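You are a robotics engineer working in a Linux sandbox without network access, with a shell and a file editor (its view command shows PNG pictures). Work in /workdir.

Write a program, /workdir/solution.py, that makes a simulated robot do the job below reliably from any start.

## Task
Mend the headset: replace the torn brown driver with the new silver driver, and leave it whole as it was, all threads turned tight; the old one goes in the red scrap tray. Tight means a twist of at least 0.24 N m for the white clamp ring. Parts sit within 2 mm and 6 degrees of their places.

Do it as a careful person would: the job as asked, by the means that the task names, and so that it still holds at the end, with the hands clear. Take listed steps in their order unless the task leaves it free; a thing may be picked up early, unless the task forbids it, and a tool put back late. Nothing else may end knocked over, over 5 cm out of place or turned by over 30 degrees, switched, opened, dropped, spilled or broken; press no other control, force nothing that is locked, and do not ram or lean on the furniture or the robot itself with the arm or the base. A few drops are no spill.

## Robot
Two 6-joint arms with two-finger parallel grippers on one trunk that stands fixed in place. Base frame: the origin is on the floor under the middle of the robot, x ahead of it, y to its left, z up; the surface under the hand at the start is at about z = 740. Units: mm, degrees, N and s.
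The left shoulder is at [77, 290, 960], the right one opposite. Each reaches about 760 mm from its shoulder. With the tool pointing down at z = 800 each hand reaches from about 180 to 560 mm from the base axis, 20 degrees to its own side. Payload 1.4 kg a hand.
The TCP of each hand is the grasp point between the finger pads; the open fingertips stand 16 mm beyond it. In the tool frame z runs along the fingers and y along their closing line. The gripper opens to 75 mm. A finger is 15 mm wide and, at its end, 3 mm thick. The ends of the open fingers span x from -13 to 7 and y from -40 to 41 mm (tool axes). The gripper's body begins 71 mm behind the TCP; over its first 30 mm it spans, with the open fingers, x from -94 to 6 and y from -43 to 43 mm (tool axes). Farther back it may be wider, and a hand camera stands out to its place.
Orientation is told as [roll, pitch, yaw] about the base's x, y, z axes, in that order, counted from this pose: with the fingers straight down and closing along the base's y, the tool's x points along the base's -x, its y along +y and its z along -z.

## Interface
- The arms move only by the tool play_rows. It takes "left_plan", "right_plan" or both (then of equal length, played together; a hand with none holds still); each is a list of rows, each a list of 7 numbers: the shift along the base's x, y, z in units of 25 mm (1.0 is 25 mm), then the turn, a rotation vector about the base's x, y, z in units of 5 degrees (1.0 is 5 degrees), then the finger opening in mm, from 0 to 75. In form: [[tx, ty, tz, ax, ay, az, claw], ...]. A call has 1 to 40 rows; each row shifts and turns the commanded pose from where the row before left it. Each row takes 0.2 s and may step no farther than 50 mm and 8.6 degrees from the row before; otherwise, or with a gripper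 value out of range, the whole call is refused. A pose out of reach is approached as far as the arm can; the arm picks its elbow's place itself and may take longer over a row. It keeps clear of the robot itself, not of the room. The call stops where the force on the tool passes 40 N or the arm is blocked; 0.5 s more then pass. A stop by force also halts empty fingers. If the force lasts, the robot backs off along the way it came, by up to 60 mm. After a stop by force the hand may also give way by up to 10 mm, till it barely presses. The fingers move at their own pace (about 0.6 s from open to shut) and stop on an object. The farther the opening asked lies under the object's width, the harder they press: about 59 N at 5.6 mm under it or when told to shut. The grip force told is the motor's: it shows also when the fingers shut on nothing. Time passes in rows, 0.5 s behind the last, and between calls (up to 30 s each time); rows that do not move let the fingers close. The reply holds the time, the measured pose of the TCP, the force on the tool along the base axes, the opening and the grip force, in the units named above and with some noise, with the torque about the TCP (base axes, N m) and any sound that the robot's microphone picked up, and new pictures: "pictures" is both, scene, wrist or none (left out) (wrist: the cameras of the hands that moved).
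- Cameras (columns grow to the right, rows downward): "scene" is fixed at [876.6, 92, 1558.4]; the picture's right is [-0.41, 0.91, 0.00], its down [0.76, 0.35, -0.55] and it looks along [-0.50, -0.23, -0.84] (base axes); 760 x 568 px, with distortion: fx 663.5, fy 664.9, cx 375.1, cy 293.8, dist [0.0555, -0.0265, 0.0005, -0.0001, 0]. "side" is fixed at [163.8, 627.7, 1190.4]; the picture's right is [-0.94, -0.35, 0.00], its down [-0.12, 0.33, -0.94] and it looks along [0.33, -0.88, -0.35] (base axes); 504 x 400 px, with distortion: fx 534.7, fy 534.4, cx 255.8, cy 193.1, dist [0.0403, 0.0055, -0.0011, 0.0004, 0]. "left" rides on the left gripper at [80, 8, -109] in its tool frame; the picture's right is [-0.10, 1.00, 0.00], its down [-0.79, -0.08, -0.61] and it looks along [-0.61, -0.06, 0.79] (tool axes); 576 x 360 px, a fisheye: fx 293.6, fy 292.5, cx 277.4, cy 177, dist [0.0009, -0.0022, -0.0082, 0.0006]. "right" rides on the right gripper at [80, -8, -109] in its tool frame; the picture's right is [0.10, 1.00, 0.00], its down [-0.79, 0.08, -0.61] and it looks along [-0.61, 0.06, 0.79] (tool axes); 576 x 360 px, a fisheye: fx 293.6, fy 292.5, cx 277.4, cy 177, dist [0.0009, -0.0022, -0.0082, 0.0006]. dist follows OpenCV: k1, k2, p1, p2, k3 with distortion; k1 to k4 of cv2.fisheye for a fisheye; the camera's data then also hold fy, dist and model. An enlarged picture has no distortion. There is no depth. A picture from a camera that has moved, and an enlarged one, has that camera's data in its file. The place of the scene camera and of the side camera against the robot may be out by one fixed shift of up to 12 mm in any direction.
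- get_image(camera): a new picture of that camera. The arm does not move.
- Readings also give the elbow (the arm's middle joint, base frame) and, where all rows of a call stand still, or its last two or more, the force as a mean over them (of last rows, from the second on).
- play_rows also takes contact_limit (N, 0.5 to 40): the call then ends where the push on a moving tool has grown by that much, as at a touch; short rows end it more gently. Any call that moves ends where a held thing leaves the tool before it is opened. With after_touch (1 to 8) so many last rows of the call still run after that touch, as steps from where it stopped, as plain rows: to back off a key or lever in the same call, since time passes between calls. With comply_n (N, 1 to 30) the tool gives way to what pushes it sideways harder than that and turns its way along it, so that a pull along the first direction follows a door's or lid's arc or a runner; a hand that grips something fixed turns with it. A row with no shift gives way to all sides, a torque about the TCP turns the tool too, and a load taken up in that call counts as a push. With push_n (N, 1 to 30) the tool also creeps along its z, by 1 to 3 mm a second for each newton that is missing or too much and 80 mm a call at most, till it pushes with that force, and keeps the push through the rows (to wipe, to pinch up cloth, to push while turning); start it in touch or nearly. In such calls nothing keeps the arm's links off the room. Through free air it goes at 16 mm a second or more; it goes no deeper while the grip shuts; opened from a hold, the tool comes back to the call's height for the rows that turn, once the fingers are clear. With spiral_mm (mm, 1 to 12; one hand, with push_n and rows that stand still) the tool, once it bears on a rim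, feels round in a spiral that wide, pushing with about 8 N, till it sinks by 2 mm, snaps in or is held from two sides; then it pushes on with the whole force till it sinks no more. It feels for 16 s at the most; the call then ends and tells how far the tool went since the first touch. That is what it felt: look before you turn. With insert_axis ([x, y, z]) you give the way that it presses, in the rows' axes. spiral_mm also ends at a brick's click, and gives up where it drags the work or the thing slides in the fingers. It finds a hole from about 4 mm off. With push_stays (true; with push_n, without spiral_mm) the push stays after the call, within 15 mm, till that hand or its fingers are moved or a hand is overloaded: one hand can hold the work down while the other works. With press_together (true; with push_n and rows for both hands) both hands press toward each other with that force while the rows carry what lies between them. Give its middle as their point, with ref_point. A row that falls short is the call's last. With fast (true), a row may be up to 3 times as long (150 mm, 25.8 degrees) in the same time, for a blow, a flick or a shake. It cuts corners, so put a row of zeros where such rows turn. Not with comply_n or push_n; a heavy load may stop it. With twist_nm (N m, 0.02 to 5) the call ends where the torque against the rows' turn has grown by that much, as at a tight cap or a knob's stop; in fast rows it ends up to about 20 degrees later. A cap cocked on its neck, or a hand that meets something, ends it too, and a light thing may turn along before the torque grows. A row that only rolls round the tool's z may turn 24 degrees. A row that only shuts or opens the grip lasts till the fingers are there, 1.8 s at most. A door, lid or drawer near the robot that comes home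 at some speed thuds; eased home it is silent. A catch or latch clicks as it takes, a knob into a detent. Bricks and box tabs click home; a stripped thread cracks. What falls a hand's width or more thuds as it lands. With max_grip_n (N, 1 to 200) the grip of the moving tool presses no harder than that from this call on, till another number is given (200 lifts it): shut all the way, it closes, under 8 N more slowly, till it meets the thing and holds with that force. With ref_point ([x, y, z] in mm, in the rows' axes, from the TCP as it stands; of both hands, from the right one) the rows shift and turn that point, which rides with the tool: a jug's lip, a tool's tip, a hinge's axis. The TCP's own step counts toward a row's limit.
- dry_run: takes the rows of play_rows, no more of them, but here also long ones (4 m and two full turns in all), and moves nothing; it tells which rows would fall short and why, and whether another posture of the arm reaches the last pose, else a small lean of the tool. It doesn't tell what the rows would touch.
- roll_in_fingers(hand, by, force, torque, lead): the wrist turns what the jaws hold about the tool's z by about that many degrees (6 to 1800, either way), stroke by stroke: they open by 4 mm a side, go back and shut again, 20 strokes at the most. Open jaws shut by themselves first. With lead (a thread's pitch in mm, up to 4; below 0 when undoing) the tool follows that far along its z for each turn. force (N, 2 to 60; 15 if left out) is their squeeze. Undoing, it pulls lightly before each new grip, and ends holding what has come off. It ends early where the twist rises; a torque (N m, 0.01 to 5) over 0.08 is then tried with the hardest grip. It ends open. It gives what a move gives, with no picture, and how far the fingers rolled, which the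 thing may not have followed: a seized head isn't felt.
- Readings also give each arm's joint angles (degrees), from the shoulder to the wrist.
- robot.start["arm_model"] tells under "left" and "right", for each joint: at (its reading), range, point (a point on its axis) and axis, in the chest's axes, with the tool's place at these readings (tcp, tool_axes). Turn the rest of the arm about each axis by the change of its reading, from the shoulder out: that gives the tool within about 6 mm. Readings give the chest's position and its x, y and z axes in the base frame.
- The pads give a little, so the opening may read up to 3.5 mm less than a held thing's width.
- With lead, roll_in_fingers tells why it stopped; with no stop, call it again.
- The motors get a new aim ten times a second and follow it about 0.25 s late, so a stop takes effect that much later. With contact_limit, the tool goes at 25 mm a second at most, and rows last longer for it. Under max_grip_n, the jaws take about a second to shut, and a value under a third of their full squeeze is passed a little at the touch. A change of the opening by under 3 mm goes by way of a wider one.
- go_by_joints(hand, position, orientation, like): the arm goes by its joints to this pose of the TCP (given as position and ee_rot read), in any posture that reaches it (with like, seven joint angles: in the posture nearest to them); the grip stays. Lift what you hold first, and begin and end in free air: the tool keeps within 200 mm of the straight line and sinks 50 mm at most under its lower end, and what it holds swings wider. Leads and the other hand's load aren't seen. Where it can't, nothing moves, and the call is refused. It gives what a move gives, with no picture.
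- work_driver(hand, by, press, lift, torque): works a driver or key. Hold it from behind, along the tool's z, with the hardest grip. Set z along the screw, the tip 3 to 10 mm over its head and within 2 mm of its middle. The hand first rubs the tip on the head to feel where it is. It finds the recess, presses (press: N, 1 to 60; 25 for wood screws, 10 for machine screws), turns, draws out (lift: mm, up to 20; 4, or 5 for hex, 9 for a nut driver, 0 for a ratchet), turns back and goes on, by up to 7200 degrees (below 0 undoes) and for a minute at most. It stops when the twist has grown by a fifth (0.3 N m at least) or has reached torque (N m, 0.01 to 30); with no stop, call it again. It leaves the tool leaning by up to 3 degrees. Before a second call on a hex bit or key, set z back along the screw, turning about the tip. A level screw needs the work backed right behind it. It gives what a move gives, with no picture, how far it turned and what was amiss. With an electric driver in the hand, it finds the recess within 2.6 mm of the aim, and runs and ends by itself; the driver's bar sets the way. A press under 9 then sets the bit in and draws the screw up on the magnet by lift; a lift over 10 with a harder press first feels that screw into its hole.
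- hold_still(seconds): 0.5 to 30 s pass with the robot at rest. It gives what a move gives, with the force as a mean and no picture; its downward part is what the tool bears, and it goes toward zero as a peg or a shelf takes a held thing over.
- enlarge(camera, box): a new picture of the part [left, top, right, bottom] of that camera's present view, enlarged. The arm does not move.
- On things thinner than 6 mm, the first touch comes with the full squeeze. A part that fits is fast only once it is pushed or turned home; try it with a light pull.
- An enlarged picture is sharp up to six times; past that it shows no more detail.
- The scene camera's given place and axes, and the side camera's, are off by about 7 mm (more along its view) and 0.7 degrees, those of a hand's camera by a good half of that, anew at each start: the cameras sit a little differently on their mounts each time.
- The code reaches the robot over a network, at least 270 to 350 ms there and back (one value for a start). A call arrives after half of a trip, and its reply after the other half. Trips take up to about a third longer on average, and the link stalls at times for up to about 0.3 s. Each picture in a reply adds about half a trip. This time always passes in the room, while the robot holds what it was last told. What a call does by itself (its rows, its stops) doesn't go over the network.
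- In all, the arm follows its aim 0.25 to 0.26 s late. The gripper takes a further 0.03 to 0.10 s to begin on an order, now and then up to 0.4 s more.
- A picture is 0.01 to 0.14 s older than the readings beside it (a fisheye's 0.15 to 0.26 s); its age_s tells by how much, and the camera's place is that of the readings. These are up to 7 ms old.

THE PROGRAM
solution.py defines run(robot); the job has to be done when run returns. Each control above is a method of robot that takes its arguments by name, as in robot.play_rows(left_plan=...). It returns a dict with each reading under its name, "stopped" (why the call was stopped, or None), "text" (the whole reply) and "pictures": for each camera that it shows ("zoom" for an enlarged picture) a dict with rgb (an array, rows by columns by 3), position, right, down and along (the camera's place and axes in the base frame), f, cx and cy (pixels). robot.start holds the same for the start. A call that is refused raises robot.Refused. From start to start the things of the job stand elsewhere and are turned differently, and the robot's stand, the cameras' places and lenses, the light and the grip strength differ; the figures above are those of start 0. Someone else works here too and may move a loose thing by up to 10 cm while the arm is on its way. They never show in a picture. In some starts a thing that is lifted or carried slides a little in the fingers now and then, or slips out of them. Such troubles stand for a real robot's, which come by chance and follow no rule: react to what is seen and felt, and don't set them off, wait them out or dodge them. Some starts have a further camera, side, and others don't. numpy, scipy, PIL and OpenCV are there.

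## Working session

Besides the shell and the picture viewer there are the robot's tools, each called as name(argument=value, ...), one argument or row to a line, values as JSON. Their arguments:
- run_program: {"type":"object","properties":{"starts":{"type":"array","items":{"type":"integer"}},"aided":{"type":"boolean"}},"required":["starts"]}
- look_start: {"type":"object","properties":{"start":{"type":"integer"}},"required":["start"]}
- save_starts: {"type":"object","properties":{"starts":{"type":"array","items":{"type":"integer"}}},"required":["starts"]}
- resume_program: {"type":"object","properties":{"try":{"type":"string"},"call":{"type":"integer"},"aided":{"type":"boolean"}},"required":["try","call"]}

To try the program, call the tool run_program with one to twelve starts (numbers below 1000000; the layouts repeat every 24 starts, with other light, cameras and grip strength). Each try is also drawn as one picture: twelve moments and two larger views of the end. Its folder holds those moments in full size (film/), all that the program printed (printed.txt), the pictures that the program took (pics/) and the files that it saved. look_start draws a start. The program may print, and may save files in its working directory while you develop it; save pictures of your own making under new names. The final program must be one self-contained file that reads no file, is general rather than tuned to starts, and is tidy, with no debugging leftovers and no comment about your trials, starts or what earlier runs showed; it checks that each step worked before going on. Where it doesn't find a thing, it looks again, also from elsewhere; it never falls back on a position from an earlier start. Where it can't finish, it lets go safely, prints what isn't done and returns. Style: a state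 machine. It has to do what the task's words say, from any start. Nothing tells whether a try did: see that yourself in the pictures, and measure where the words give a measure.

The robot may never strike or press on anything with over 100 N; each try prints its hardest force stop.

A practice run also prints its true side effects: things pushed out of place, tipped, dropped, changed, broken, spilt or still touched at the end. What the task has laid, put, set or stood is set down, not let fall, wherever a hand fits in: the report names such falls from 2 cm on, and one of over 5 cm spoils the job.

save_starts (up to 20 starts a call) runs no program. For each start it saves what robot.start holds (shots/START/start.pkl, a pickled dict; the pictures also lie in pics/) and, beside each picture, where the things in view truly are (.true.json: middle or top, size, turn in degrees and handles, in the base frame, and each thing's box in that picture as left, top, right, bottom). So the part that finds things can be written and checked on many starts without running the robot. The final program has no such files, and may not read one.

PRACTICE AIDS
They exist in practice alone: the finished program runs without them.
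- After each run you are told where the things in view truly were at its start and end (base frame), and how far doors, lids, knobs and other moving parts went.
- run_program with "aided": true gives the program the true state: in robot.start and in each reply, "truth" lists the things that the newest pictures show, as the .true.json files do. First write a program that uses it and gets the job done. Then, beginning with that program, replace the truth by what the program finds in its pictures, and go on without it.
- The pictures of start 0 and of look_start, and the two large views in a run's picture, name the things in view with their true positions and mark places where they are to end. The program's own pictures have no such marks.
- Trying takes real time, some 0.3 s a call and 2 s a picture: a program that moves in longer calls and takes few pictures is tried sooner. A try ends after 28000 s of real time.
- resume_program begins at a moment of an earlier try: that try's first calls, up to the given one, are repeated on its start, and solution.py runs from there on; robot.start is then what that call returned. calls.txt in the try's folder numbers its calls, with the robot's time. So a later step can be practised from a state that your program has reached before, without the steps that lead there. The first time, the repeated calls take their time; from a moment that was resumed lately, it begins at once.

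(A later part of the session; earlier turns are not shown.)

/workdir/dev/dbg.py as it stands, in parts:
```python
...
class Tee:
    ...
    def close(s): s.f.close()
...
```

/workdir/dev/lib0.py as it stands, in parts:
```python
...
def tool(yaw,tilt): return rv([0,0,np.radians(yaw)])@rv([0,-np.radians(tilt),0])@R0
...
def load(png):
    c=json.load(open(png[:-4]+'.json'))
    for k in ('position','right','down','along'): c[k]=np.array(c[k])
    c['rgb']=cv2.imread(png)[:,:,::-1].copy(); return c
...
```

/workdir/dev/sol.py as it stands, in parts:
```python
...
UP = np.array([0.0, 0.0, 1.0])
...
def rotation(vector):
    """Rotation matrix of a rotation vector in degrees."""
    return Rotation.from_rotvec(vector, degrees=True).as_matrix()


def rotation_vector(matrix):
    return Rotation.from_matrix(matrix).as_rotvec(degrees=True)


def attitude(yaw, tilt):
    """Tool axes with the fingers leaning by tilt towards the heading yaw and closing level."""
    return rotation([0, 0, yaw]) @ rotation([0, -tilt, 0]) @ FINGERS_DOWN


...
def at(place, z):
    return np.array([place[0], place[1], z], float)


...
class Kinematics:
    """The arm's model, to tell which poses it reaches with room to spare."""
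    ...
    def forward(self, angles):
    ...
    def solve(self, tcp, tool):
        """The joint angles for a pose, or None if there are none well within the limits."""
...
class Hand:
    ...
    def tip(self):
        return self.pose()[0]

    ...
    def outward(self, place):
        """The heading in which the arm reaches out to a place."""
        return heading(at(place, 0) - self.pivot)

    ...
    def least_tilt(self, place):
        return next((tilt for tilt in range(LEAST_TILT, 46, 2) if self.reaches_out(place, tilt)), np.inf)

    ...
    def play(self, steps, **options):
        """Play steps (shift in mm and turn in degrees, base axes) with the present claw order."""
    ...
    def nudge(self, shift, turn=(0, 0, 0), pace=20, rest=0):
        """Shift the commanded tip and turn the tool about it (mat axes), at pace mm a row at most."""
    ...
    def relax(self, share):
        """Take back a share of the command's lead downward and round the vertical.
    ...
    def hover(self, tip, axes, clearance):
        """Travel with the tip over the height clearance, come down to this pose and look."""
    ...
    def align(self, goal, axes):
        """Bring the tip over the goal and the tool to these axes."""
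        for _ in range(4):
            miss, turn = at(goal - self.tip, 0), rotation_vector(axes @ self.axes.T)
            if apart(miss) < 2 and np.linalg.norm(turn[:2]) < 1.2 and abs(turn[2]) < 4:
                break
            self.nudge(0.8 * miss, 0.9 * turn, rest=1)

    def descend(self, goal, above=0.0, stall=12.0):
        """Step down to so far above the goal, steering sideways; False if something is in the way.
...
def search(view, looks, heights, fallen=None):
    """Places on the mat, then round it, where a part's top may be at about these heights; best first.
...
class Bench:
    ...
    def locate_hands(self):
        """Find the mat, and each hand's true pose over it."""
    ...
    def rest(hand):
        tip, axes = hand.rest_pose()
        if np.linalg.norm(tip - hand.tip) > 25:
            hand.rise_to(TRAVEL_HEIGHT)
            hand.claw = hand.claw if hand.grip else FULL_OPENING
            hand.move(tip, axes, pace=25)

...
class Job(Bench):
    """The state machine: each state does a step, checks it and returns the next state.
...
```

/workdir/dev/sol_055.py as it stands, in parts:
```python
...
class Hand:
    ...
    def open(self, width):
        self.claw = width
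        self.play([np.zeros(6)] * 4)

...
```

```bash
cd /workdir; cp dev/sol_055.py solution.py; python3 - <<'E'
import pickle,numpy as np
np.set_printoptions(precision=2,suppress=True,linewidth=200)
for r in ('058_start118','058_start76'):
  D=pickle.load(open(f'runs/{r}/lift.pk','rb'))
  for d in D:
    if d['ff']==0 and d['gain']==0:
        print(r,d['hand'],d['d'],d['rec'][0]['q'])
        qc=np.array([x['qc'] for x in d['rec']]); qr=np.array([x['qr'] for x in d['rec']])
        for j in (1,2,3):
            print('  j',j,'cmd',(qc[:,j]-qc[0,j])[:9],'lag',(qr-qc)[:9,j])
E
```

```text
058_start118 left 270 [ 17.9   9.9 127.7  34.5  89.8  -0.1]
  j 1 cmd [ 0.   -0.4  -0.78 -1.16 -1.53 -1.89 -2.24 -2.59 -2.92] lag [-0.25  0.12  0.47  0.28  0.47  0.42  0.57  0.34  0.31]
  j 2 cmd [ 0.   -0.34 -0.69 -1.05 -1.41 -1.78 -2.16 -2.55 -2.94] lag [0.08 0.41 0.81 0.84 0.53 0.54 0.54 0.78 0.81]
  j 3 cmd [0.   0.74 1.48 2.21 2.94 3.68 4.41 5.14 5.86] lag [-0.13 -0.44 -0.48 -0.53 -0.41 -0.26 -0.42 -0.43 -0.42]
058_start118 left 430 [16.6 42.2 78.6 52.1 89.3 -1. ]
  j 1 cmd [ 0.   -0.21 -0.41 -0.61 -0.8  -0.98 -1.16 -1.33 -1.49] lag [-0.85 -0.7  -0.44 -0.26  0.02  0.16  0.43  0.54  0.77]
  j 2 cmd [ 0.   -0.35 -0.7  -1.07 -1.45 -1.84 -2.23 -2.64 -3.06] lag [0.95 1.26 1.25 1.1  0.84 0.79 0.38 0.39 0.38]
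  j 3 cmd [0.   0.56 1.12 1.68 2.25 2.82 3.39 3.97 4.55] lag [-0.75 -0.81 -0.87 -0.69 -0.51 -0.5  -0.26 -0.49 -0.51]
058_start118 right 350 [ 31.5  19.6 113.8  31.2  87.8  -2.5]
  j 1 cmd [ 0.   -0.32 -0.64 -0.95 -1.26 -1.55 -1.84 -2.13 -2.4 ] lag [-0.52 -0.24  0.    0.28  0.48  0.56  0.42  0.36  0.48]
  j 2 cmd [ 0.   -0.33 -0.66 -1.   -1.35 -1.71 -2.07 -2.44 -2.82] lag [0.36 0.64 0.96 0.91 0.73 0.63 0.84 0.76 0.74]
  j 3 cmd [0.   0.65 1.3  1.96 2.61 3.26 3.92 4.57 5.23] lag [-0.32 -0.39 -0.45 -0.38 -0.39 -0.38 -0.54 -0.3  -0.51]
058_start118 right 490 [32.2 49.8 64.6 50.8 87.7 -1.9]
  j 1 cmd [ 0.   -0.15 -0.3  -0.44 -0.57 -0.7  -0.82 -0.92 -1.02] lag [-0.51 -0.36 -0.21 -0.08 -0.06  0.02  0.24  0.27  0.38]
  j 2 cmd [ 0.   -0.41 -0.84 -1.28 -1.73 -2.19 -2.67 -3.16 -3.66] lag [0.33 0.42 0.48 0.47 0.8  1.09 0.58 0.69 0.5 ]
  j 3 cmd [0.   0.57 1.14 1.72 2.3  2.89 3.48 4.08 4.69] lag [-0.02 -0.26 -0.18 -0.2  -0.55 -0.71 -0.33 -0.36 -0.29]
058_start76 left 270 [  7.2   6.4 131.2  30.   90.6  -1. ]
  j 1 cmd [ 0.   -0.41 -0.8  -1.19 -1.57 -2.04 -2.37 -2.69 -3.01] lag [-0.11  0.3   0.66  0.82  0.68  0.93  0.9   0.68  0.79]
  j 2 cmd [ 0.   -0.36 -0.72 -1.09 -1.47 -1.81 -2.22 -2.63 -3.04] lag [-0.13  0.18  0.49  0.39  0.54  0.35  0.31  0.52  0.37]
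  j 3 cmd [0.   0.76 1.53 2.29 3.04 3.87 4.6  5.33 6.06] lag [-0.15 -0.37 -0.34 -0.5  -0.51 -0.58 -0.49 -0.38 -0.45]
058_start76 left 430 [ 6.3 36.8 87.3 42.6 90.6 -1.5]
  j 1 cmd [ 0.   -0.23 -0.46 -0.68 -0.9  -1.11 -1.31 -1.51 -1.71] lag [-0.37 -0.06  0.09  0.29  0.6   0.71  0.95  0.96  0.9 ]
  j 2 cmd [ 0.   -0.34 -0.68 -1.04 -1.4  -1.77 -2.15 -2.54 -2.93] lag [0.02 0.2  0.57 0.75 0.62 0.48 0.54 0.84 0.77]
  j 3 cmd [0.   0.57 1.15 1.72 2.3  2.89 3.47 4.06 4.65] lag [-0.47 -0.36 -0.68 -0.66 -0.64 -0.61 -0.62 -0.72 -0.59]
058_start76 right 350 [ 48.5  20.7 111.6  33.6  88.8   2.4]
  j 1 cmd [ 0.   -0.29 -0.58 -0.86 -1.15 -1.44 -1.71 -1.98 -2.25] lag [-0.24  0.07  0.39  0.69  0.82  0.98  1.08  0.87  0.93]
  j 2 cmd [ 0.   -0.35 -0.71 -1.07 -1.43 -1.79 -2.16 -2.54 -2.93] lag [0.04 0.28 0.6  0.75 0.54 0.53 0.56 0.68 0.44]
  j 3 cmd [0.   0.65 1.3  1.95 2.6  3.25 3.9  4.55 5.2 ] lag [-0.32 -0.38 -0.41 -0.46 -0.38 -0.43 -0.57 -0.57 -0.39]
058_start76 right 490 [48.7 50.9 61.6 53.5 88.7  2.5]
  j 1 cmd [ 0.   -0.13 -0.26 -0.37 -0.48 -0.58 -0.67 -0.76 -0.83] lag [-0.18 -0.03  0.12  0.17  0.22  0.3   0.44  0.54  0.64]
  j 2 cmd [ 0.   -0.45 -0.91 -1.38 -1.87 -2.38 -2.9  -3.43 -3.98] lag [0.01 0.39 0.47 0.62 0.45 0.48 0.52 0.56 0.19]
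  j 3 cmd [0.   0.58 1.17 1.76 2.36 2.96 3.57 4.19 4.81] lag [-0.19 -0.22 -0.14 -0.44 -0.33 -0.24 -0.31 -0.25 -0.18]
```

```bash
cd /workdir; cat > solution.py <<'E'
import sys; sys.path.insert(0,'/workdir/dev')
import sol,dbg,pickle,numpy as np
from sol import *
def slack(self,lag):
    read, aim = (self.kinematics.solve(*pose) for pose in ((self.tcp, self.tool), (self.aim_tcp, self.aim_tool)))
    J=self.kinematics.forward(read)[2]
    lags=np.linalg.solve(J,np.r_[self.tcp-self.aim_tcp,3*rotation_vector(self.tool@self.aim_tool.T)])
    step=J[:,1:3]@np.minimum(lags[1:3]-lag,0)/[1,1,1,3,3,3]
    self.aim_tcp,self.aim_tool=self.aim_tcp+step[:3],rotation(step[3:])@self.aim_tool
    self.play([step])
def run(robot):
    np.set_printoptions(precision=1,suppress=True,linewidth=220)
    sys.stdout=open('log.txt','w')
    job=Job(robot); job.locate_hands()
    for h in job.hands: job.rest(h)
    data=[]
    for h,dists in zip(job.hands,((270,430),(350,490))):
        for d in dists:
            yaw=h.outward(np.array([0,100*h.side,0]))
            p=at(h.pivot+d*rotation([0,0,yaw])[:,0],72); tilt=h.least_tilt(at(p,35))
            if np.isinf(tilt): print('no',d); continue
            axes=attitude(yaw,tilt); R=rotation([0,0,yaw]).T
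            for ff,gain in (((0.55,0.55),0),((0.75,0.6),0),((0.55,0.55),0.5),((0.75,0.6),0.5)):
                h.hover(p+24*UP,axes,90); h.align(p,axes); h.descend(p); h.relax(0.5); h.play([np.zeros(6)]*4)
                s=h.tip; rec=[]
                def note():
                    rec.append(dict(tip=R@(h.tip-s),lag=R@h.lag,q=np.array(h.joints)[Kinematics.JOINTS],qc=h.kinematics.solve(h.aim_tcp,h.aim_tool),qr=h.kinematics.solve(h.tcp,h.tool)))
                note(); slack(h,ff); note()
                for k in range(16):
                    if h.tip[2]>s[2]+16: break
                    h.nudge(at(np.clip(gain*(s-h.tip),-2,2),3)); note()
                data.append(dict(hand=h.name,d=d,ff=ff,gain=gain,rec=rec))
                print(h.name[0],d,ff,gain,'out',np.array([r['tip'][0] for r in rec[1:]]),' up ',np.array([r['tip'][2] for r in rec[1:]]))
        job.rest(h)
    pickle.dump(data,open('lift.pk','wb')); sys.stdout.close(); sys.stdout=sys.__stdout__
E
```

```text
(no output)
```

run_program(
  starts=[118,76,112],
)

```text
start 118: the program ran to its end; ended at 395 s after 328 calls; force stops 0; side effects: none; picture: runs/059_start118/film.png
truly, at the start (base frame, mm): new silver driver middle [626.0, -185.0, 760.0], turned 85.0 degrees; copper grille middle [547.0, 95.0, 789.0], turned -90.0 degrees; white clamp ring middle [547.0, 95.0, 787.0], turned -90.0 degrees; grey ear pad middle [547.0, 95.0, 793.0], turned -90.0 degrees; torn brown driver middle [547.0, 95.0, 783.0], turned -90.0 degrees; scrap top [445.0, -215.0, 756.0], turned -90.0 degrees; red scrap tray middle [445.0, -215.0, 763.0], turned -90.0 degrees; one-ear headset middle [487.0, 97.0, 768.0], turned -90.0 degrees; teal work board middle [485.0, 65.0, 756.0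], turned -90.0 degrees
truly, at the end (base frame, mm): new silver driver middle [626.0, -185.0, 760.0], turned 85.0 degrees; copper grille middle [547.0, 95.0, 789.0], turned -90.0 degrees; white clamp ring middle [547.0, 95.0, 787.0], turned -90.0 degrees; grey ear pad middle [547.0, 95.0, 793.0], turned -90.0 degrees; torn brown driver middle [547.0, 95.0, 783.0], turned -90.0 degrees; scrap top [445.0, -215.0, 756.0], turned -90.0 degrees; red scrap tray middle [445.0, -215.0, 763.0], turned -90.0 degrees; one-ear headset middle [487.0, 97.0, 768.0], turned -90.0 degrees; teal work board middle [485.0, 65.0, 756.0], turned -90.0 degrees

start 76: the program ran to its end; ended at 380 s after 333 calls; force stops 0; side effects: none; picture: runs/059_start76/film.png
truly, at the start (base frame, mm): new silver driver middle [503.0, -7.0, 760.0], turned 123.0 degrees; copper grille middle [447.0, 195.0, 789.0], turned -90.0 degrees; white clamp ring middle [447.0, 195.0, 787.0], turned -90.0 degrees; grey ear pad middle [447.0, 195.0, 793.0], turned -90.0 degrees; torn brown driver middle [447.0, 195.0, 783.0], turned -90.0 degrees; scrap top [495.0, -107.0, 756.0], turned 7.0 degrees; one-ear headset middle [387.0, 198.0, 768.0], turned -90.0 degrees; teal work board middle [385.0, 165.0, 756.0], turned -90.0 degrees; red scrap tray middle [495.0, -107.0, 763.0], turned 7.0 degrees; headset leaflet middle [712.0, 170.0, 873.0], turned -83.0 degrees
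truly, at the end (base frame, mm): new silver driver middle [503.0, -7.0, 760.0], turned 123.0 degrees; copper grille middle [447.0, 195.0, 789.0], turned -90.0 degrees; white clamp ring middle [447.0, 195.0, 787.0], turned -90.0 degrees; grey ear pad middle [447.0, 195.0, 793.0], turned -90.0 degrees; torn brown driver middle [447.0, 195.0, 783.0], turned -90.0 degrees; scrap top [495.0, -107.0, 756.0], turned 7.0 degrees; one-ear headset middle [387.0, 198.0, 768.0], turned -90.0 degrees; red scrap tray middle [495.0, -107.0, 763.0], turned 7.0 degrees; teal work board middle [385.0, 165.0, 756.0], turned -90.0 degrees

start 112: the program ran to its end; ended at 389 s after 327 calls; force stops 0; side effects: none; picture: runs/059_start112/film.png
truly, at the start (base frame, mm): new silver driver middle [636.0, -190.0, 760.0], turned 117.0 degrees; copper grille middle [547.0, 95.0, 789.0], turned -90.0 degrees; white clamp ring middle [547.0, 95.0, 787.0], turned -90.0 degrees; grey ear pad middle [547.0, 95.0, 793.0], turned -90.0 degrees; torn brown driver middle [547.0, 95.0, 783.0], turned -90.0 degrees; scrap top [472.0, -158.0, 756.0], turned 10.0 degrees; red scrap tray middle [472.0, -158.0, 763.0], turned 10.0 degrees; teal work board middle [485.0, 65.0, 756.0], turned -90.0 degrees; one-ear headset middle [487.0, 97.0, 768.0], turned -90.0 degrees
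truly, at the end (base frame, mm): new silver driver middle [636.0, -190.0, 760.0], turned 117.0 degrees; copper grille middle [547.0, 95.0, 789.0], turned -90.0 degrees; white clamp ring middle [547.0, 95.0, 787.0], turned -90.0 degrees; grey ear pad middle [547.0, 95.0, 793.0], turned -90.0 degrees; torn brown driver middle [547.0, 95.0, 783.0], turned -90.0 degrees; scrap top [472.0, -158.0, 756.0], turned 10.0 degrees; red scrap tray middle [472.0, -158.0, 763.0], turned 10.0 degrees; one-ear headset middle [487.0, 97.0, 768.0], turned -90.0 degrees; teal work board middle [485.0, 65.0, 756.0], turned -90.0 degrees
```

```bash
cd /workdir; cp dev/sol_055.py solution.py; cat runs/059_*/log.txt | sed 's/  */ /g'
```

```text
l 270 (0.55, 0.55) 0 out [2.2 2.9 2. 3.3 3.3 3.7 3.3 3. ] up [ 1.3 2.6 4.8 8.1 9.8 13.2 15.6 18.8]
l 270 (0.75, 0.6) 0 out [0.7 2.5 2.2 2.9 2.1 2.9 3.6] up [ 0.4 3. 5.9 8.4 10.7 13.9 17.5]
l 270 (0.55, 0.55) 0.5 out [ 0.7 1.2 0.4 0.5 -0.5 0.4 -0.7] up [ 0.8 2.4 5.4 8.6 10.8 14.5 16.9]
l 270 (0.75, 0.6) 0.5 out [ 1.8 0.8 1.1 0.6 0.5 -0.1 -0.5] up [ 1. 2. 5.3 8.4 12. 14.9 18.5]
l 430 (0.55, 0.55) 0 out [ 0. -1.3 -0.2 -0.5 -0.5 -0.3 0.1 -0.7] up [-0. 0.9 3.7 6.1 8.5 11.7 14.2 16.9]
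l 430 (0.75, 0.6) 0 out [1.4 1.6 1.4 3.6 3.2 3. 3.2] up [ 1.7 2.2 3.8 7.4 10.3 12.5 17. ]
l 430 (0.55, 0.55) 0.5 out [-0.4 -1. -1.5 -0.5 -1.4 -0.6 0.1 0.3] up [ 0.5 1.6 3.6 6.1 8.2 11.3 14.3 17.8]
l 430 (0.75, 0.6) 0.5 out [-0.8 -0.9 0.1 -0.4 0.5 0.2 0. 0.2] up [ 0.2 1.8 4.7 7.1 9.7 12.2 14.9 17.3]
r 350 (0.55, 0.55) 0 out [-0.2 -0.1 -0.9 -1. -0.6 -0.1 -0.1] up [ 0.5 1. 3.4 6.3 9.4 12.6 16.1]
r 350 (0.75, 0.6) 0 out [-0.2 -0.6 0.3 -0.2 -1. 0.8 1.1] up [ 0.4 3.1 5.3 8.4 11.5 15.4 18.8]
r 350 (0.55, 0.55) 0.5 out [ 0.4 0.3 -1. -1.1 0.2 -0. 0.8] up [ 0.7 1.7 3.9 6.5 9.3 12.6 16.9]
r 350 (0.75, 0.6) 0.5 out [ 0.1 -0. -0.5 0. -0.2 -0.5 0.3] up [ 0.5 2.7 5.7 9.2 11.8 14.4 16.8]
r 490 (0.55, 0.55) 0 out [-0.7 0.4 0.7 0.8 1.2 1.2] up [ 0.7 4.3 6.5 9.3 12.8 16.4]
r 490 (0.75, 0.6) 0 out [1. 3.6 2.6 2.6 2.8 2.8 1.8 1.7] up [ 0.1 3.8 4.5 6.5 10.4 13.7 14.9 18.6]
r 490 (0.55, 0.55) 0.5 out [ 1.4 1.6 0.8 0.8 -0.5 0. -0. 0.7] up [ 1.8 3.2 3.6 6.3 7.6 11.2 14.1 17.9]
r 490 (0.75, 0.6) 0.5 out [ 2.8 4.6 1.4 0.8 -0.9 -3.6 0.2] up [ 4. 5.1 8.3 10.9 10.8 11.4 18.8]
l 270 (0.55, 0.55) 0 out [0.7 2.5 2.5 2.6 2.2 2.2 3.4] up [ 0.6 2.9 6.3 8.7 11.7 14.7 18.3]
l 270 (0.75, 0.6) 0 out [0.7 2.7 2.1 2.1 3.3 2.5 3.9] up [ 1.3 5.3 7.4 11. 14. 15.9 18.6]
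l 270 (0.55, 0.55) 0.5 out [ 1. 2.2 0.3 -0.2 0.2 -0.3 -0.1] up [ 0.8 3. 5.7 8.7 12.5 15.1 18.1]
l 270 (0.75, 0.6) 0.5 out [ 0.7 2.1 1.4 1.1 0.5 0.2 -0.5] up [ 0.6 4.2 7.4 9.7 12.8 15.7 19.4]
l 430 (0.55, 0.55) 0 out [0. 0.3 0.2 1.7 1.3 0.9 2.3] up [ 0.7 1.4 4.1 7.1 8. 12.2 17.1]
l 430 (0.75, 0.6) 0 out [1.7 4.1 3.7 3.5 3.4 3. 4.2] up [ 0.8 3.6 5.8 8.2 11. 13.2 16.9]
l 430 (0.55, 0.55) 0.5 out [ 0.4 1.8 0.6 -1.3 0.3 -0.2 -0.4 -0. ] up [ 0.7 3.6 3.8 5.3 9.3 12.2 15.2 18.3]
l 430 (0.75, 0.6) 0.5 out [ 2.4 1.9 0.4 -1. -0.4 -0. 0.2] up [ 2.9 3.5 6.2 7.7 10.5 13.1 16.3]
r 350 (0.55, 0.55) 0 out [0.5 3.2 2.6 2.9 2.7 2.6 2.5] up [ 1. 3.6 5.2 7.2 11.2 13.7 16.8]
r 350 (0.75, 0.6) 0 out [0.4 2.6 3.4 3.1 2.8 3.1 3.7] up [ 0.6 3.9 6.3 8.7 12.2 15.3 19. ]
r 350 (0.55, 0.55) 0.5 out [ 0.1 0.1 0.4 -0.2 -0. -0.5 0.5] up [ 0.5 1.6 4.1 7.9 11.3 13.9 17.2]
r 350 (0.75, 0.6) 0.5 out [-0. 2.3 0.9 0.3 1.1 0.2 -0.1] up [ 0.9 3.1 5.9 9.2 11.6 14.8 17.1]
r 490 (0.55, 0.55) 0 out [-0.5 -1.6 -2.1 -2.8 -0.1 -1.3 -1.3 0.4] up [ 0.6 1.2 3.4 4.8 10.5 11.9 13.7 18.8]
r 490 (0.75, 0.6) 0 out [1.2 1.6 2.6 1.8 3. 2.6] up [ 2.3 4.1 7.7 9. 12.8 16.4]
r 490 (0.55, 0.55) 0.5 out [ 0.9 2. 0.1 -0.4 -1.9 -0.9 1.2] up [ 3.2 3.3 3.4 4.9 8. 11.5 16.3]
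r 490 (0.75, 0.6) 0.5 out [0.6 3.3 3.4 2.9 2.1 0.5] up [ 0.6 5.6 6.3 10.8 13.5 17. ]
l 270 (0.55, 0.55) 0 out [0.4 2.8 2.2 2.6 2.5 3. 3.3] up [ 0.3 3. 5.6 8.3 10.7 14.3 17.6]
l 270 (0.75, 0.6) 0 out [0.6 3.6 3.7 3.4 3.8 4.4 4.6] up [ 0.4 3.1 5.9 8.7 12.3 15.3 18.8]
l 270 (0.55, 0.55) 0.5 out [1. 1.6 0.8 0.5 0.3 0.3 0.1] up [ 1.3 3. 5.8 8.5 12.1 14. 17.3]
l 270 (0.75, 0.6) 0.5 out [ 2.2 1.5 0.9 -0.1 0.4 -0.3 -0.6] up [ 1.5 3.4 6.2 9.5 12.6 15.2 17.6]
l 430 (0.55, 0.55) 0 out [0.3 1.6 0.4 1.3 0.2 0.3 0.9 0.3] up [ 0.9 2.7 4.1 6.1 8.3 11.4 15.3 18.3]
l 430 (0.75, 0.6) 0 out [0.8 2.6 1.2 1.7 1.5 2.1 1.5] up [ 2.7 5.1 5.7 7.6 10.4 14.3 16.9]
l 430 (0.55, 0.55) 0.5 out [ 1.4 0.4 0.3 -0.4 0.3 -0.4 -0.1 0.2] up [ 1.7 2. 3.4 5.5 9.3 12. 13.6 17.5]
l 430 (0.75, 0.6) 0.5 out [ 0.6 3.1 2.1 1.8 -0.1 -0.4 -0.6 0.5] up [ 0.8 3.7 4.6 8.2 10.3 12.8 15.3 19.3]
r 350 (0.55, 0.55) 0 out [-0.7 -1.2 -1.6 -1.1 -1.9 -1.4 -0.6] up [ 0.5 1.7 4.4 7.4 10.2 12.6 16.3]
r 350 (0.75, 0.6) 0 out [0.3 1.5 2.4 1.5 2.6 2.1 3. ] up [ 0.5 2.6 5.7 8.7 11. 14.9 18. ]
r 350 (0.55, 0.55) 0.5 out [-0.3 -0.7 -0.6 0.2 -0.7 0.1 -0.4 0.3] up [ 0.4 1.8 4.6 6.7 10. 13.3 15.5 18.7]
r 350 (0.75, 0.6) 0.5 out [-1.7 0.3 -0.3 -0.1 -0.1 -0.5 -0.1] up [ 0.6 3.4 5.2 8.4 11.6 14.7 17.4]
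r 490 (0.55, 0.55) 0 out [-1. -1. 0.1 0.5 -1.2 -0.2 -1.3 -2.2] up [ 0.5 2.6 6.9 9.8 10.4 13.9 15.9 17.4]
r 490 (0.75, 0.6) 0 out [-0.2 1.6 1.2 1. 0.6 1.2 1.6] up [ 0.8 3.6 4.3 6.9 9.5 12.9 16.4]
r 490 (0.55, 0.55) 0.5 out [ 1.5 1.7 2.1 1.3 0.8 -1.6 -2. -0.3] up [ 0.3 1.9 5. 7.8 10.6 12.8 15.1 19.8]
r 490 (0.75, 0.6) 0.5 out [-2.1 -1.9 2.6 2.1 -0.8 -2.2 0.2] up [ 0.9 2. 9.3 9.7 9.9 11.6 17.4]
```

```bash
cd /workdir/dev; cat > lean.py <<'E'
import re,glob,numpy as np,sys
def vec(s): return np.array([float(x) for x in s.split()])
for f in sorted(sum([glob.glob(f'../runs/{r}_*/log.txt') for r in sys.argv[1:]],[])):
    L=open(f).read().split('\n'); state=''
    for i,l in enumerate(L):
        m=re.search(r'== (\w+)',l)
        if m: state=m.group(1)
        if ' shut ' in l and state=='fit_new_driver':
            out=[]; lag=vec(re.search(r'lag=\[(.*?)\]',l).group(1)); tip=None
            for x in L[i+1:i+90]:
                if ' shut ' in x or '==' in x: break
                if ' look ' in x and tip is None: tip=vec(re.search(r'tip=\[(.*?)\]',x).group(1)); rp=vec(re.search(r'rpy=\[(.*?)\]',x).group(1))
                if 'new driver' in x and 'lean' in x: out.append(re.search(r'lean=(\S+)',x).group(1)+'/z%.0f'%vec(re.search(r'top=\[(.*?)\]',x).group(1))[2])
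                if 'setback' in x: out.append(x.strip()[8:])
            print(f.split('/')[2],f'depth={16-tip[2]:.1f} lagz={lag[2]} rpy={rp}',' '.join(out))
E
python3 lean.py 052 056
```

```text
052_start72 depth=3.4 lagz=1.8 rpy=[ -0.8 -11.4 -60.5] 0.6/z15 2.5/z71 2.1/z48 0.7/z38 0.2/z39
052_start74 depth=5.7 lagz=1.2 rpy=[  0.1 -35.3 -22.6] 0.5/z15 2.1/z17 2.2/z17 1.8/z16
052_start74 depth=5.2 lagz=0.4 rpy=[  0.2 -12.3 -82.2] 0.6/z16 0.2/z63 0.5/z50 0.3/z41 1.2/z39
052_start75 depth=6.3 lagz=1.7 rpy=[ -0.8 -14.2 -32.5] 0.2/z15  the fingers sit too deep or too high on the driver
052_start75 depth=6.5 lagz=0.6 rpy=[ -2.2 -15.2 -32.5] 0.4/z15  the fingers sit too deep or too high on the driver
052_start75 depth=9.8 lagz=-1.4 rpy=[ -1.2 -14.  -33.3] 3.3/z16  the fingers sit too deep or too high on the driver
052_start75 depth=3.5 lagz=2.8 rpy=[ -1.3 -14.7 -33.3] 0.1/z15 2.2/z62 0.3/z50 0.4/z38 0.1/z39
052_start76 depth=5.6 lagz=2.7 rpy=[  0.5 -15.7  -4.6] 0.7/z15 0.9/z67 0.5/z48 0.3/z40 1.0/z64 0.3/z48 0.6/z40 0.9/z65 0.7/z49 1.1/z40 3.9/z40 3.9/z40 3.8/z40 3.9/z40 4.0/z40
052_start76 depth=-20.3 lagz=1.4 rpy=[  0.2 -11.9 -15.3] 4.9@173/z39  the new driver did not sit in its place
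052_start76 depth=5.1 lagz=1.1 rpy=[  0.1 -12.5  19. ] 0.6/z15 0.4/z62 0.4/z50 0.6/z40 0.2/z39
052_start77 depth=6.5 lagz=-2.5 rpy=[  0.7 -20.6 -36.8] 0.3/z16  the fingers sit too deep or too high on the driver
052_start77 depth=6.5 lagz=0.3 rpy=[ -0.1 -19.7 -36.8] 0.3/z15  the fingers sit too deep or too high on the driver
052_start77 depth=3.8 lagz=0.2 rpy=[ -0.1 -19.9 -36.9] 0.3/z15 4.1@162/z53 4.4@162/z50 4.4@162/z39 4.3@164/z40 4.4@166/z40 4.4@161/z40 4.3@163/z40 4.3@165/z40
052_start77 depth=-18.5 lagz=-0.0 rpy=[ -0.1 -12.4 -19.4] 4.9@151/z39  the new driver did not sit in its place
052_start77 depth=5.2 lagz=-3.0 rpy=[  0.2 -12.6  19.7] 0.3/z15 0.5/z58 0.4/z50 0.6/z39 0.1/z39
052_start79 depth=7.9 lagz=-1.6 rpy=[ -0.2 -20.8 -52. ] 1.1/z15  the fingers sit too deep or too high on the driver
052_start79 depth=5.7 lagz=0.6 rpy=[ -0.1 -20.8 -21.5] 2.0/z17 1.9/z67 1.9/z50 1.9/z43 2.1/z64 1.8/z51 1.8/z43 2.0/z63 1.7/z51 1.6/z43  the new driver does not go down into its place
052_start79 depth=4.1 lagz=-0.3 rpy=[ -0.1 -12.   14.4] 0.2/z15 1.1/z62 1.0/z49 1.2/z39 0.1/z39
052_start80 depth=9.4 lagz=0.4 rpy=[ -0.  -12.   11.2] 0.2/z15 0.3/z16 0.3/z16 0.2/z16
052_start80 depth=3.8 lagz=1.2 rpy=[  1.  -12.  -36.1] 0.2/z15 1.3/z63 0.6/z50 1.1/z38 0.1/z39
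052_start81 depth=6.2 lagz=4.1 rpy=[  0.1 -20.7   9. ] 0.2/z15 1.5/z17 1.5/z16 0.2/z16
052_start81 depth=5.5 lagz=1.5 rpy=[  0.9 -12.  -42. ] 1.3/z16 1.6/z68 0.8/z50 1.2/z41 0.1/z39
052_start82 depth=6.6 lagz=1.4 rpy=[ -0.1 -11.9  17.5] 0.7/z15 0.2/z16 0.2/z16 0.1/z16
052_start82 depth=4.0 lagz=-2.2 rpy=[ -0.1 -12.4 -49.2] 0.4/z15 3.5/z61 0.6/z48 0.5/z38 0.1/z39
052_start86 depth=9.1 lagz=1.3 rpy=[ -0.3 -25.4  10.7] 0.3/z15 0.5/z16 0.7/z16 0.1/z16
052_start86 depth=4.1 lagz=1.7 rpy=[ -0.1 -17.5 -49.7] 1.4/z16 2.0/z65 2.2/z46 1.7/z39 0.1/z39
052_start91 depth=8.9 lagz=2.1 rpy=[  0.1 -12.    5.8] 0.3/z15 1.1/z16 1.1/z16 0.1/z16
052_start91 depth=3.6 lagz=1.5 rpy=[  0.4 -12.1 -44.9] 0.3/z15 1.4/z68 1.0/z49 0.9/z38 0.1/z39
052_start95 depth=7.5 lagz=1.5 rpy=[  0.  -20.1  79.4] 0.4/z15 0.5/z16 0.5/z16 0.1/z16
052_start95 depth=5.1 lagz=1.7 rpy=[  0.4 -13.6 -45.5] 0.2/z15 1.0/z66 0.9/z49 1.0/z40 0.1/z39
056_start106 depth=6.1 lagz=2.0 rpy=[  0.2 -11.7  17.1] 0.3/z15 1.3/z16 1.3/z16 0.1/z16
056_start106 depth=4.4 lagz=-0.1 rpy=[  0.1 -11.7 -49.5] 0.5/z15 1.7/z62 1.0/z50 1.1/z39 0.1/z39
056_start111 depth=7.0 lagz=2.5 rpy=[ -0.3 -12.2  91. ] 0.6/z15 0.3/z16 0.3/z16 0.1/z16
056_start111 depth=4.1 lagz=-0.0 rpy=[  0.4 -11.9 -42.2] 0.2/z15 0.9/z62 0.4/z48 0.5/z38 0.2/z39
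056_start112 depth=5.0 lagz=3.1 rpy=[  0.3 -27.7  40.1] 0.3/z15 0.3/z16 0.3/z16 0.2/z16
056_start112 depth=4.0 lagz=0.6 rpy=[ -0.  -23.5 -51.1] 0.1/z15 1.2/z64 1.8/z50 1.4/z40 0.4/z39
056_start113 depth=6.1 lagz=1.3 rpy=[  0.4 -12.4  19.4] 0.6/z16 0.6/z16 0.6/z16 0.3/z16
056_start113 depth=3.4 lagz=2.6 rpy=[ -0.  -11.7 -43.5] 0.5/z15 1.3/z66 0.4/z49 0.4/z38 0.2/z39
056_start114 depth=2.6 lagz=-2.6 rpy=[ -0.2 -20.4  64.7] 0.4/z15 0.2/z16 0.2/z16 0.1/z16
056_start114 depth=4.1 lagz=3.7 rpy=[  0.1 -17.3 -34.2] 0.2/z15 1.8/z69 0.9/z48 1.2/z40 0.2/z39
056_start118 depth=4.4 lagz=-7.7 rpy=[  0.4 -24.2  41.3] 2.6/z16 0.1/z16 0.0/z16 0.1/z16
056_start118 depth=3.3 lagz=1.5 rpy=[  0.1 -19.6 -50. ] 0.5/z15 1.4/z66 0.0/z46 1.8/z40 1.6/z59 2.0/z49 2.8/z39 0.3/z39
```

```bash
cd /workdir/dev; sed -n 130,398p src/c_parts.py
```

```text
    """
    part: Part
    top: np.ndarray
    axis: np.ndarray
    ray: np.ndarray
    quality: float

    def __post_init__(self):
        self.ray = self.ray / np.linalg.norm(self.ray)

    def at_height(self, z):
        return self.top + self.ray * (z - self.top[2]) / self.ray[2]

    @property
    def lean(self):
        return float(np.degrees(np.arccos(min(1.0, self.axis[2]))))

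    def lies_flat(self, within):
        return self.lean < within and self.part.rise(self.top) == 0


def edge_points(edge, view, top, axes=np.eye(3)):
    """Points on an edge, in the part's axes, and the directions that lead off the part in the view."""
    camera = axes.T @ (view.position - top)
    angles = np.arange(edge.arc[0] + 2.5, edge.arc[1], 5)
    angles = np.radians(heading(camera) + np.r_[angles, -angles])
    outward = np.c_[np.cos(angles), np.sin(angles), 0 * angles]
    points = np.array([radius * outward + z * UP for radius, z in edge.circles])
    across = np.cross(np.cross(UP, outward), camera - points.mean(0))
    across *= (-1 if edge.hole else 1) / np.linalg.norm(across, axis=1, keepdims=True)
    return points[(points * across).sum(2).argmax(0), np.arange(len(angles))], across


def face_matches(view, looks, top, axes=np.eye(3)):
    pixels = view.project(top + looks.face_radius * CIRCLE @ axes.T)
    pixels = pixels[sample(view.clear, pixels) > 0.9]
    warmth, light = sample(view.warmth, pixels), sample(view.light, pixels)
    fitting = ((looks.face_warmth[0] < warmth) & (warmth < looks.face_warmth[1])
               & (looks.face_light[0] < light) & (light < looks.face_light[1]))
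    return len(pixels) >= 12 and fitting.mean() > 0.65


def scan(view, edges, middle, reach, step):
    """The place within reach of middle, at its height, where these edges stand out best."""
    offsets = np.arange(-reach, reach + 0.01, step)
    tops = (middle + plane_points(offsets, offsets, 0)).reshape(-1, 1, 3)
    votes = []
    for edge in edges:
        points, across = (rows[::2] for rows in edge_points(edge, view, middle))
        inside, outside = [view.project(tops + points + side * 0.7 * step * across) for side in (-1, 1)]
        shown = sample(view.clear, inside) * sample(view.clear, outside)
        votes.append(np.clip(edge.drop(view, inside, outside) / 0.35, -0.5, 1) * shown)
    score = np.hstack(votes).mean(1)
    return score.max(), tops[score.argmax(), 0]


def likenesses(view, looks, middle, reach, step, axes):
    """For each of these axes, the best place near middle that has the right colour: (score, top, axis)."""
    for axis in axes:
        level = view.levelled(axis, middle)
        score, top = scan(level, looks.edges, middle, reach, step)
        if score > 0.25 and face_matches(level, looks, top):
            yield score, middle + leaning(axis) @ (top - middle), axis


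def fit_part(view, part, guess, reach=9.0, axis=UP):
    """The part, with its top within reach of the guess and its axis near this one; or None."""
    level, turn = view.levelled(axis, guess), leaning(axis)
    seen = (fit_edges if part.looks.holes_depth is None else fit_holes)(level, part, guess, reach)
    return seen and replace(seen, top=guess + turn @ (seen.top - guess), axis=turn @ seen.axis, ray=turn @ seen.ray)


def fit_stray(view, part, guess, reach=18.0):
    """The part near the line of sight to the guess, at any lean and on whatever it lies; or None."""
    middles = [view.on_plane(view.project(guess), z) for z in guess[2] + np.array([-16, 0, 16])]
    trials = [trial for middle in middles for trial in likenesses(view, part.looks, middle, reach, 2, STRAY_AXES)]
    trials.sort(key=lambda trial: -trial[0])
    sightings = [fit_part(view, part, top, 3, axis) for _, top, axis in trials[:10]]
    return likeliest(seen for seen in sightings if seen and 0 <= part.rise(seen.top) < 55)


def likeliest(sightings):
    """The best of these sightings, if any; of equal ones, the more level and the lower."""
    return max(filter(None, sightings), default=None,
               key=lambda seen: seen.quality - (seen.lean + 5 * seen.top[2]) / 1000)


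def sides(part):
    return [part, *(upturned for upturned in UPTURNED if upturned.upright is part)]


def fit_edges(view, part, guess, reach):
    """A nearly level part from its fine edges if it is close by and they show, else from its plain ones; or None."""
    close_by = part.looks.fine_edges and np.linalg.norm(guess - view.position) < 200
    seen = match_edges(view, part, guess, reach, part.looks.fine_edges) if close_by else None
    return seen or match_edges(view, part, guess, reach)


def match_edges(view, part, guess, reach, fine_edges=()):
    top = scan(view, part.looks.edges + fine_edges, guess, reach, 1.5)[1]
    doubt = np.array([20, 20, 4, 8, 8])
    blur = max(0.3, 1.2 / view.pixels_per_mm(top))

    def pose(change):
        return top + change[:3], rotation([change[3], change[4], 0])

    change, quality = np.zeros(5), 0.0
    for window in (3.0, 2.0, 1.0, 1.0):
        place, axes = pose(change)
        window += blur
        offsets = np.linspace(-window, window, 41)
        rows, shown = [], 0
        for edge in fine_edges or part.looks.edges:
            points, across = edge_points(edge, view, place, axes)
            pixels, steps, _ = line_normals(view, place + points @ axes.T, across @ axes.T)
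            line = pixels[:, None] + offsets[:, None] * steps[:, None]
            drop = edge.drop(view, line - blur * steps[:, None], line + blur * steps[:, None])
            weights = np.maximum(drop - 0.8 * drop.max(1, keepdims=True), 0) + 1e-9
            weights *= np.abs(offsets - offsets[drop.argmax(1), None]) < 1.5 * blur
            seen = pixels + (weights @ offsets / weights.sum(1))[:, None] * steps
            clear = sample(view.clear, line).min(1) > 0.9
            shown += clear.sum()
            rows.append(np.c_[points, seen, steps / (steps ** 2).sum(1, keepdims=True)][clear & (drop.max(1) > 0.1)])
        rows = np.vstack(rows)
        if len(rows) < 20:
            return None

        def residuals(change):
            place, axes = pose(change)
            misses = ((view.project(place + rows[:, :3] @ axes.T) - rows[:, 3:5]) * rows[:, 5:]).sum(1)
            return np.r_[robust(misses / (0.25 * window)), change / doubt]

        fit = least_squares(residuals, change, max_nfev=25)
        change, quality = fit.x, (np.abs(fit.fun[:-5]) < 1).sum() / shown
    place, axes = pose(change)
    if quality < 0.55 or not face_matches(view, part.looks, place, axes):
        return None
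    return Sighting(part, place, axes[:, 2], place - view.position, quality)


def round_marks(view, mask, z, radii, roundness):
    """Middles of the mask's round patches, taken to lie at height z, with a radius in this range."""
    marks = []
    for outline in cv2.findContours(mask.astype(np.uint8), cv2.RETR_LIST, cv2.CHAIN_APPROX_NONE)[0]:
        rim = view.on_plane(outline[:, 0], z)
        middle = (rim.max(0) + rim.min(0)) / 2
        spokes = np.linalg.norm(rim - middle, axis=1)
        outer = len(rim) >= 12 and cv2.contourArea(outline, oriented=True) < 0
        if outer and radii[0] < spokes.mean() < radii[1] and spokes.std() < roundness * spokes.mean():
            marks.append(middle)
    return np.reshape(marks, (-1, 3))


GRILLE_HOLES = np.vstack([np.zeros(3), 6.43 * CIRCLE[::6], 12.66 * CIRCLE[::3]])


def fit_holes(view, part, guess, reach):
    """The nearly level grille from the pattern of its holes, or None."""
    guess = guess - part.looks.holes_depth * UP
    face = cv2.medianBlur(view.rgb, int(10 * view.pixels_per_mm(guess)) | 1)
    contrast = np.abs(np.log((cv2.GaussianBlur(view.rgb, (0, 0), 1) + 8.0) / (face + 8.0))).max(2)
    holes = []
    for least in (0.2, 0.4, 0.7):
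        marks = round_marks(view, contrast > least, guess[2], (1.1, 3.0), 0.3)
        holes += [mark for mark in marks if all(apart(mark, hole) > 2.5 for hole in holes)]
    holes = np.array(holes)
    middles = [hole for hole in holes if apart(hole, guess) < reach + 5]
    if len(holes) < 10 or not middles:
        return None

    def misses(pose):
        points = pose[:3] + GRILLE_HOLES @ (rotation([*pose[3:5], 0]) @ rotation(pose[5] * UP)).T
        gaps = view.on_plane(view.project(points), guess[2])[:, None, :2] - holes[:, :2]
        return gaps[np.arange(len(points)), np.linalg.norm(gaps, axis=2).argmin(1)].ravel()

    poses = sorted(([*middle, 0, 0, turn] for middle in middles for turn in range(0, 60, 6)),
                   key=lambda pose: np.abs(misses(np.array(pose))).sum())
    fit = min((least_squares(misses, pose, loss="cauchy", f_scale=0.3) for pose in poses[:4]), key=lambda fit: fit.cost)
    quality = np.mean(np.hypot(fit.fun[::2], fit.fun[1::2]) < 0.4)
    if quality < 0.5:
        return None
    axis = rotation([*fit.x[3:5], 0])[:, 2]
    return Sighting(part, fit.x[:3] + part.looks.holes_depth * axis, axis, fit.x[:3] - view.position, quality)


def search(view, looks, heights, fallen=None):
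    """Places on the mat, then round it, where a part's top may be at about these heights; best first.

    Near the place where it has fallen, if it has, it may lean.
    """
    found = []
    tiles = [plane_points(np.arange(-175, 176, 50), np.arange(-425, 426, 50), z).reshape(-1, 3) for z in heights]
    for middle in np.vstack(tiles):
        pixels = view.project(middle + plane_points(*[np.arange(-30, 31, 6)] * 2, 0))
        if sample((view.clear > 0) & ~view.mat, pixels).mean() > 0.04:
            axes = STRAY_AXES if fallen is not None and apart(middle, fallen) < STRAY_RANGE else [UP]
            found += likenesses(view, looks, middle, 25, 2.5, axes)
    places = []
    for _, top, _ in sorted(found, key=lambda entry: (-ground(entry[1]), -entry[0])):
        if not any(in_line(view, top, other) for other in places):
            places.append(top)
    return places


def in_line(view, a, b):
    """Whether two points show at nearly the same place in a view."""
    return np.linalg.norm(view.project(a) - view.project(b)) < 15 * view.pixels_per_mm(a)


DOT_CIRCLE, DOT_HEIGHT, DOT_COUNT = 32.0, 25.6, 12


def fit_cup(view, guess):
    """The cup's axis from the white dots on its baffle, with z = how far it is lifted; or None."""
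    grey = cv2.GaussianBlur(view.rgb.astype(np.float32).mean(2), (0, 0), 1)
    size = int(7 * view.pixels_per_mm(at(guess, DOT_HEIGHT))) | 1
    around = cv2.morphologyEx(grey, cv2.MORPH_OPEN, cv2.getStructuringElement(cv2.MORPH_ELLIPSE, (size, size)))
    peak = cv2.dilate(grey, np.ones((size // 2, size // 2)))
    marks = round_marks(view, (grey > 1.5 * around + 8) & (grey > (peak + around) / 2), DOT_HEIGHT, (1.6, 2.9), 0.12)
    middles = (guess + plane_points(*[np.arange(-15, 15.1, 0.5)] * 2, 0)).reshape(-1, 3)[:, :2]
    misses = np.abs(np.linalg.norm(marks[:, :2] - middles[:, None], axis=2) - DOT_CIRCLE)
    best = np.minimum(misses, 1.5).sum(1).argmin()
    middle, dots = middles[best], marks[misses[best] < 1.5]
    if len(dots) < 4:
        return None
    angles = np.arctan2(dots[:, 1] - middle[1], dots[:, 0] - middle[0])
    pitch = 2 * np.pi / DOT_COUNT
    phase = np.angle(np.exp(1j * DOT_COUNT * angles).sum()) / DOT_COUNT
    angles = np.round((angles - phase) / pitch) * pitch

    def residuals(x):
        ring = DOT_CIRCLE * np.c_[np.cos(angles + x[3]), np.sin(angles + x[3]), 0 * angles]
        return (view.on_plane(view.project(x[:3] + DOT_HEIGHT * UP + ring), DOT_HEIGHT) - dots)[:, :2].ravel()

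    fit = least_squares(residuals, [*middle, 0, phase], loss="soft_l1", f_scale=0.2, x_scale=[1, 1, 1, 0.03])
    return fit.x[:3] if np.median(np.abs(fit.fun)) < 0.4 else None


TRAY_HALF, TRAY_HEIGHT, TRAY_FLOOR = np.array([55.0, 42.5]), 22.0, 4.0


def red(view):
    logs = np.log(cv2.GaussianBlur(view.rgb.astype(np.float32), (0, 0), 1) + 4)
    return (view.warmth > 0.75) & (logs[..., 0] - 2 * logs[..., 1] + logs[..., 2] > 0.25)


@dataclass
class Tray:
    middle: np.ndarray
    axes: np.ndarray

    def is_filled(self, view):
        """Whether as much as a driver's top, which is not red, shows between the tray's walls."""
        inside = plane_points(*[np.arange(-half, half + 1) for half in TRAY_HALF - 5], TRAY_HEIGHT - 2)
        pixels = view.project(self.middle + inside @ self.axes.T)
        return sample(~red(view) & (view.clear > 0), pixels).sum() > 0.65 * np.pi * OLD_DRIVER.radius ** 2


def find_tray(view):
    """The red tray, or None.  Its footprint is red both at its foot and at its rim."""
    votes = np.where(red(view), 1.0, -1.0) * view.clear

    def evidence(points):
        return np.min([sample(votes, view.project(points + z * UP)) for z in (1, TRAY_HEIGHT - 1)], axis=0)

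    middle = np.zeros(3)
    for reach, cell in ((520, 8), (110, 2.5)):
        score, axes, middle = best_rectangle(evidence, TRAY_HALF - 2, middle, reach, cell)
    return Tray(at(middle, ground(middle)), axes) if score > 0.3 else None
```

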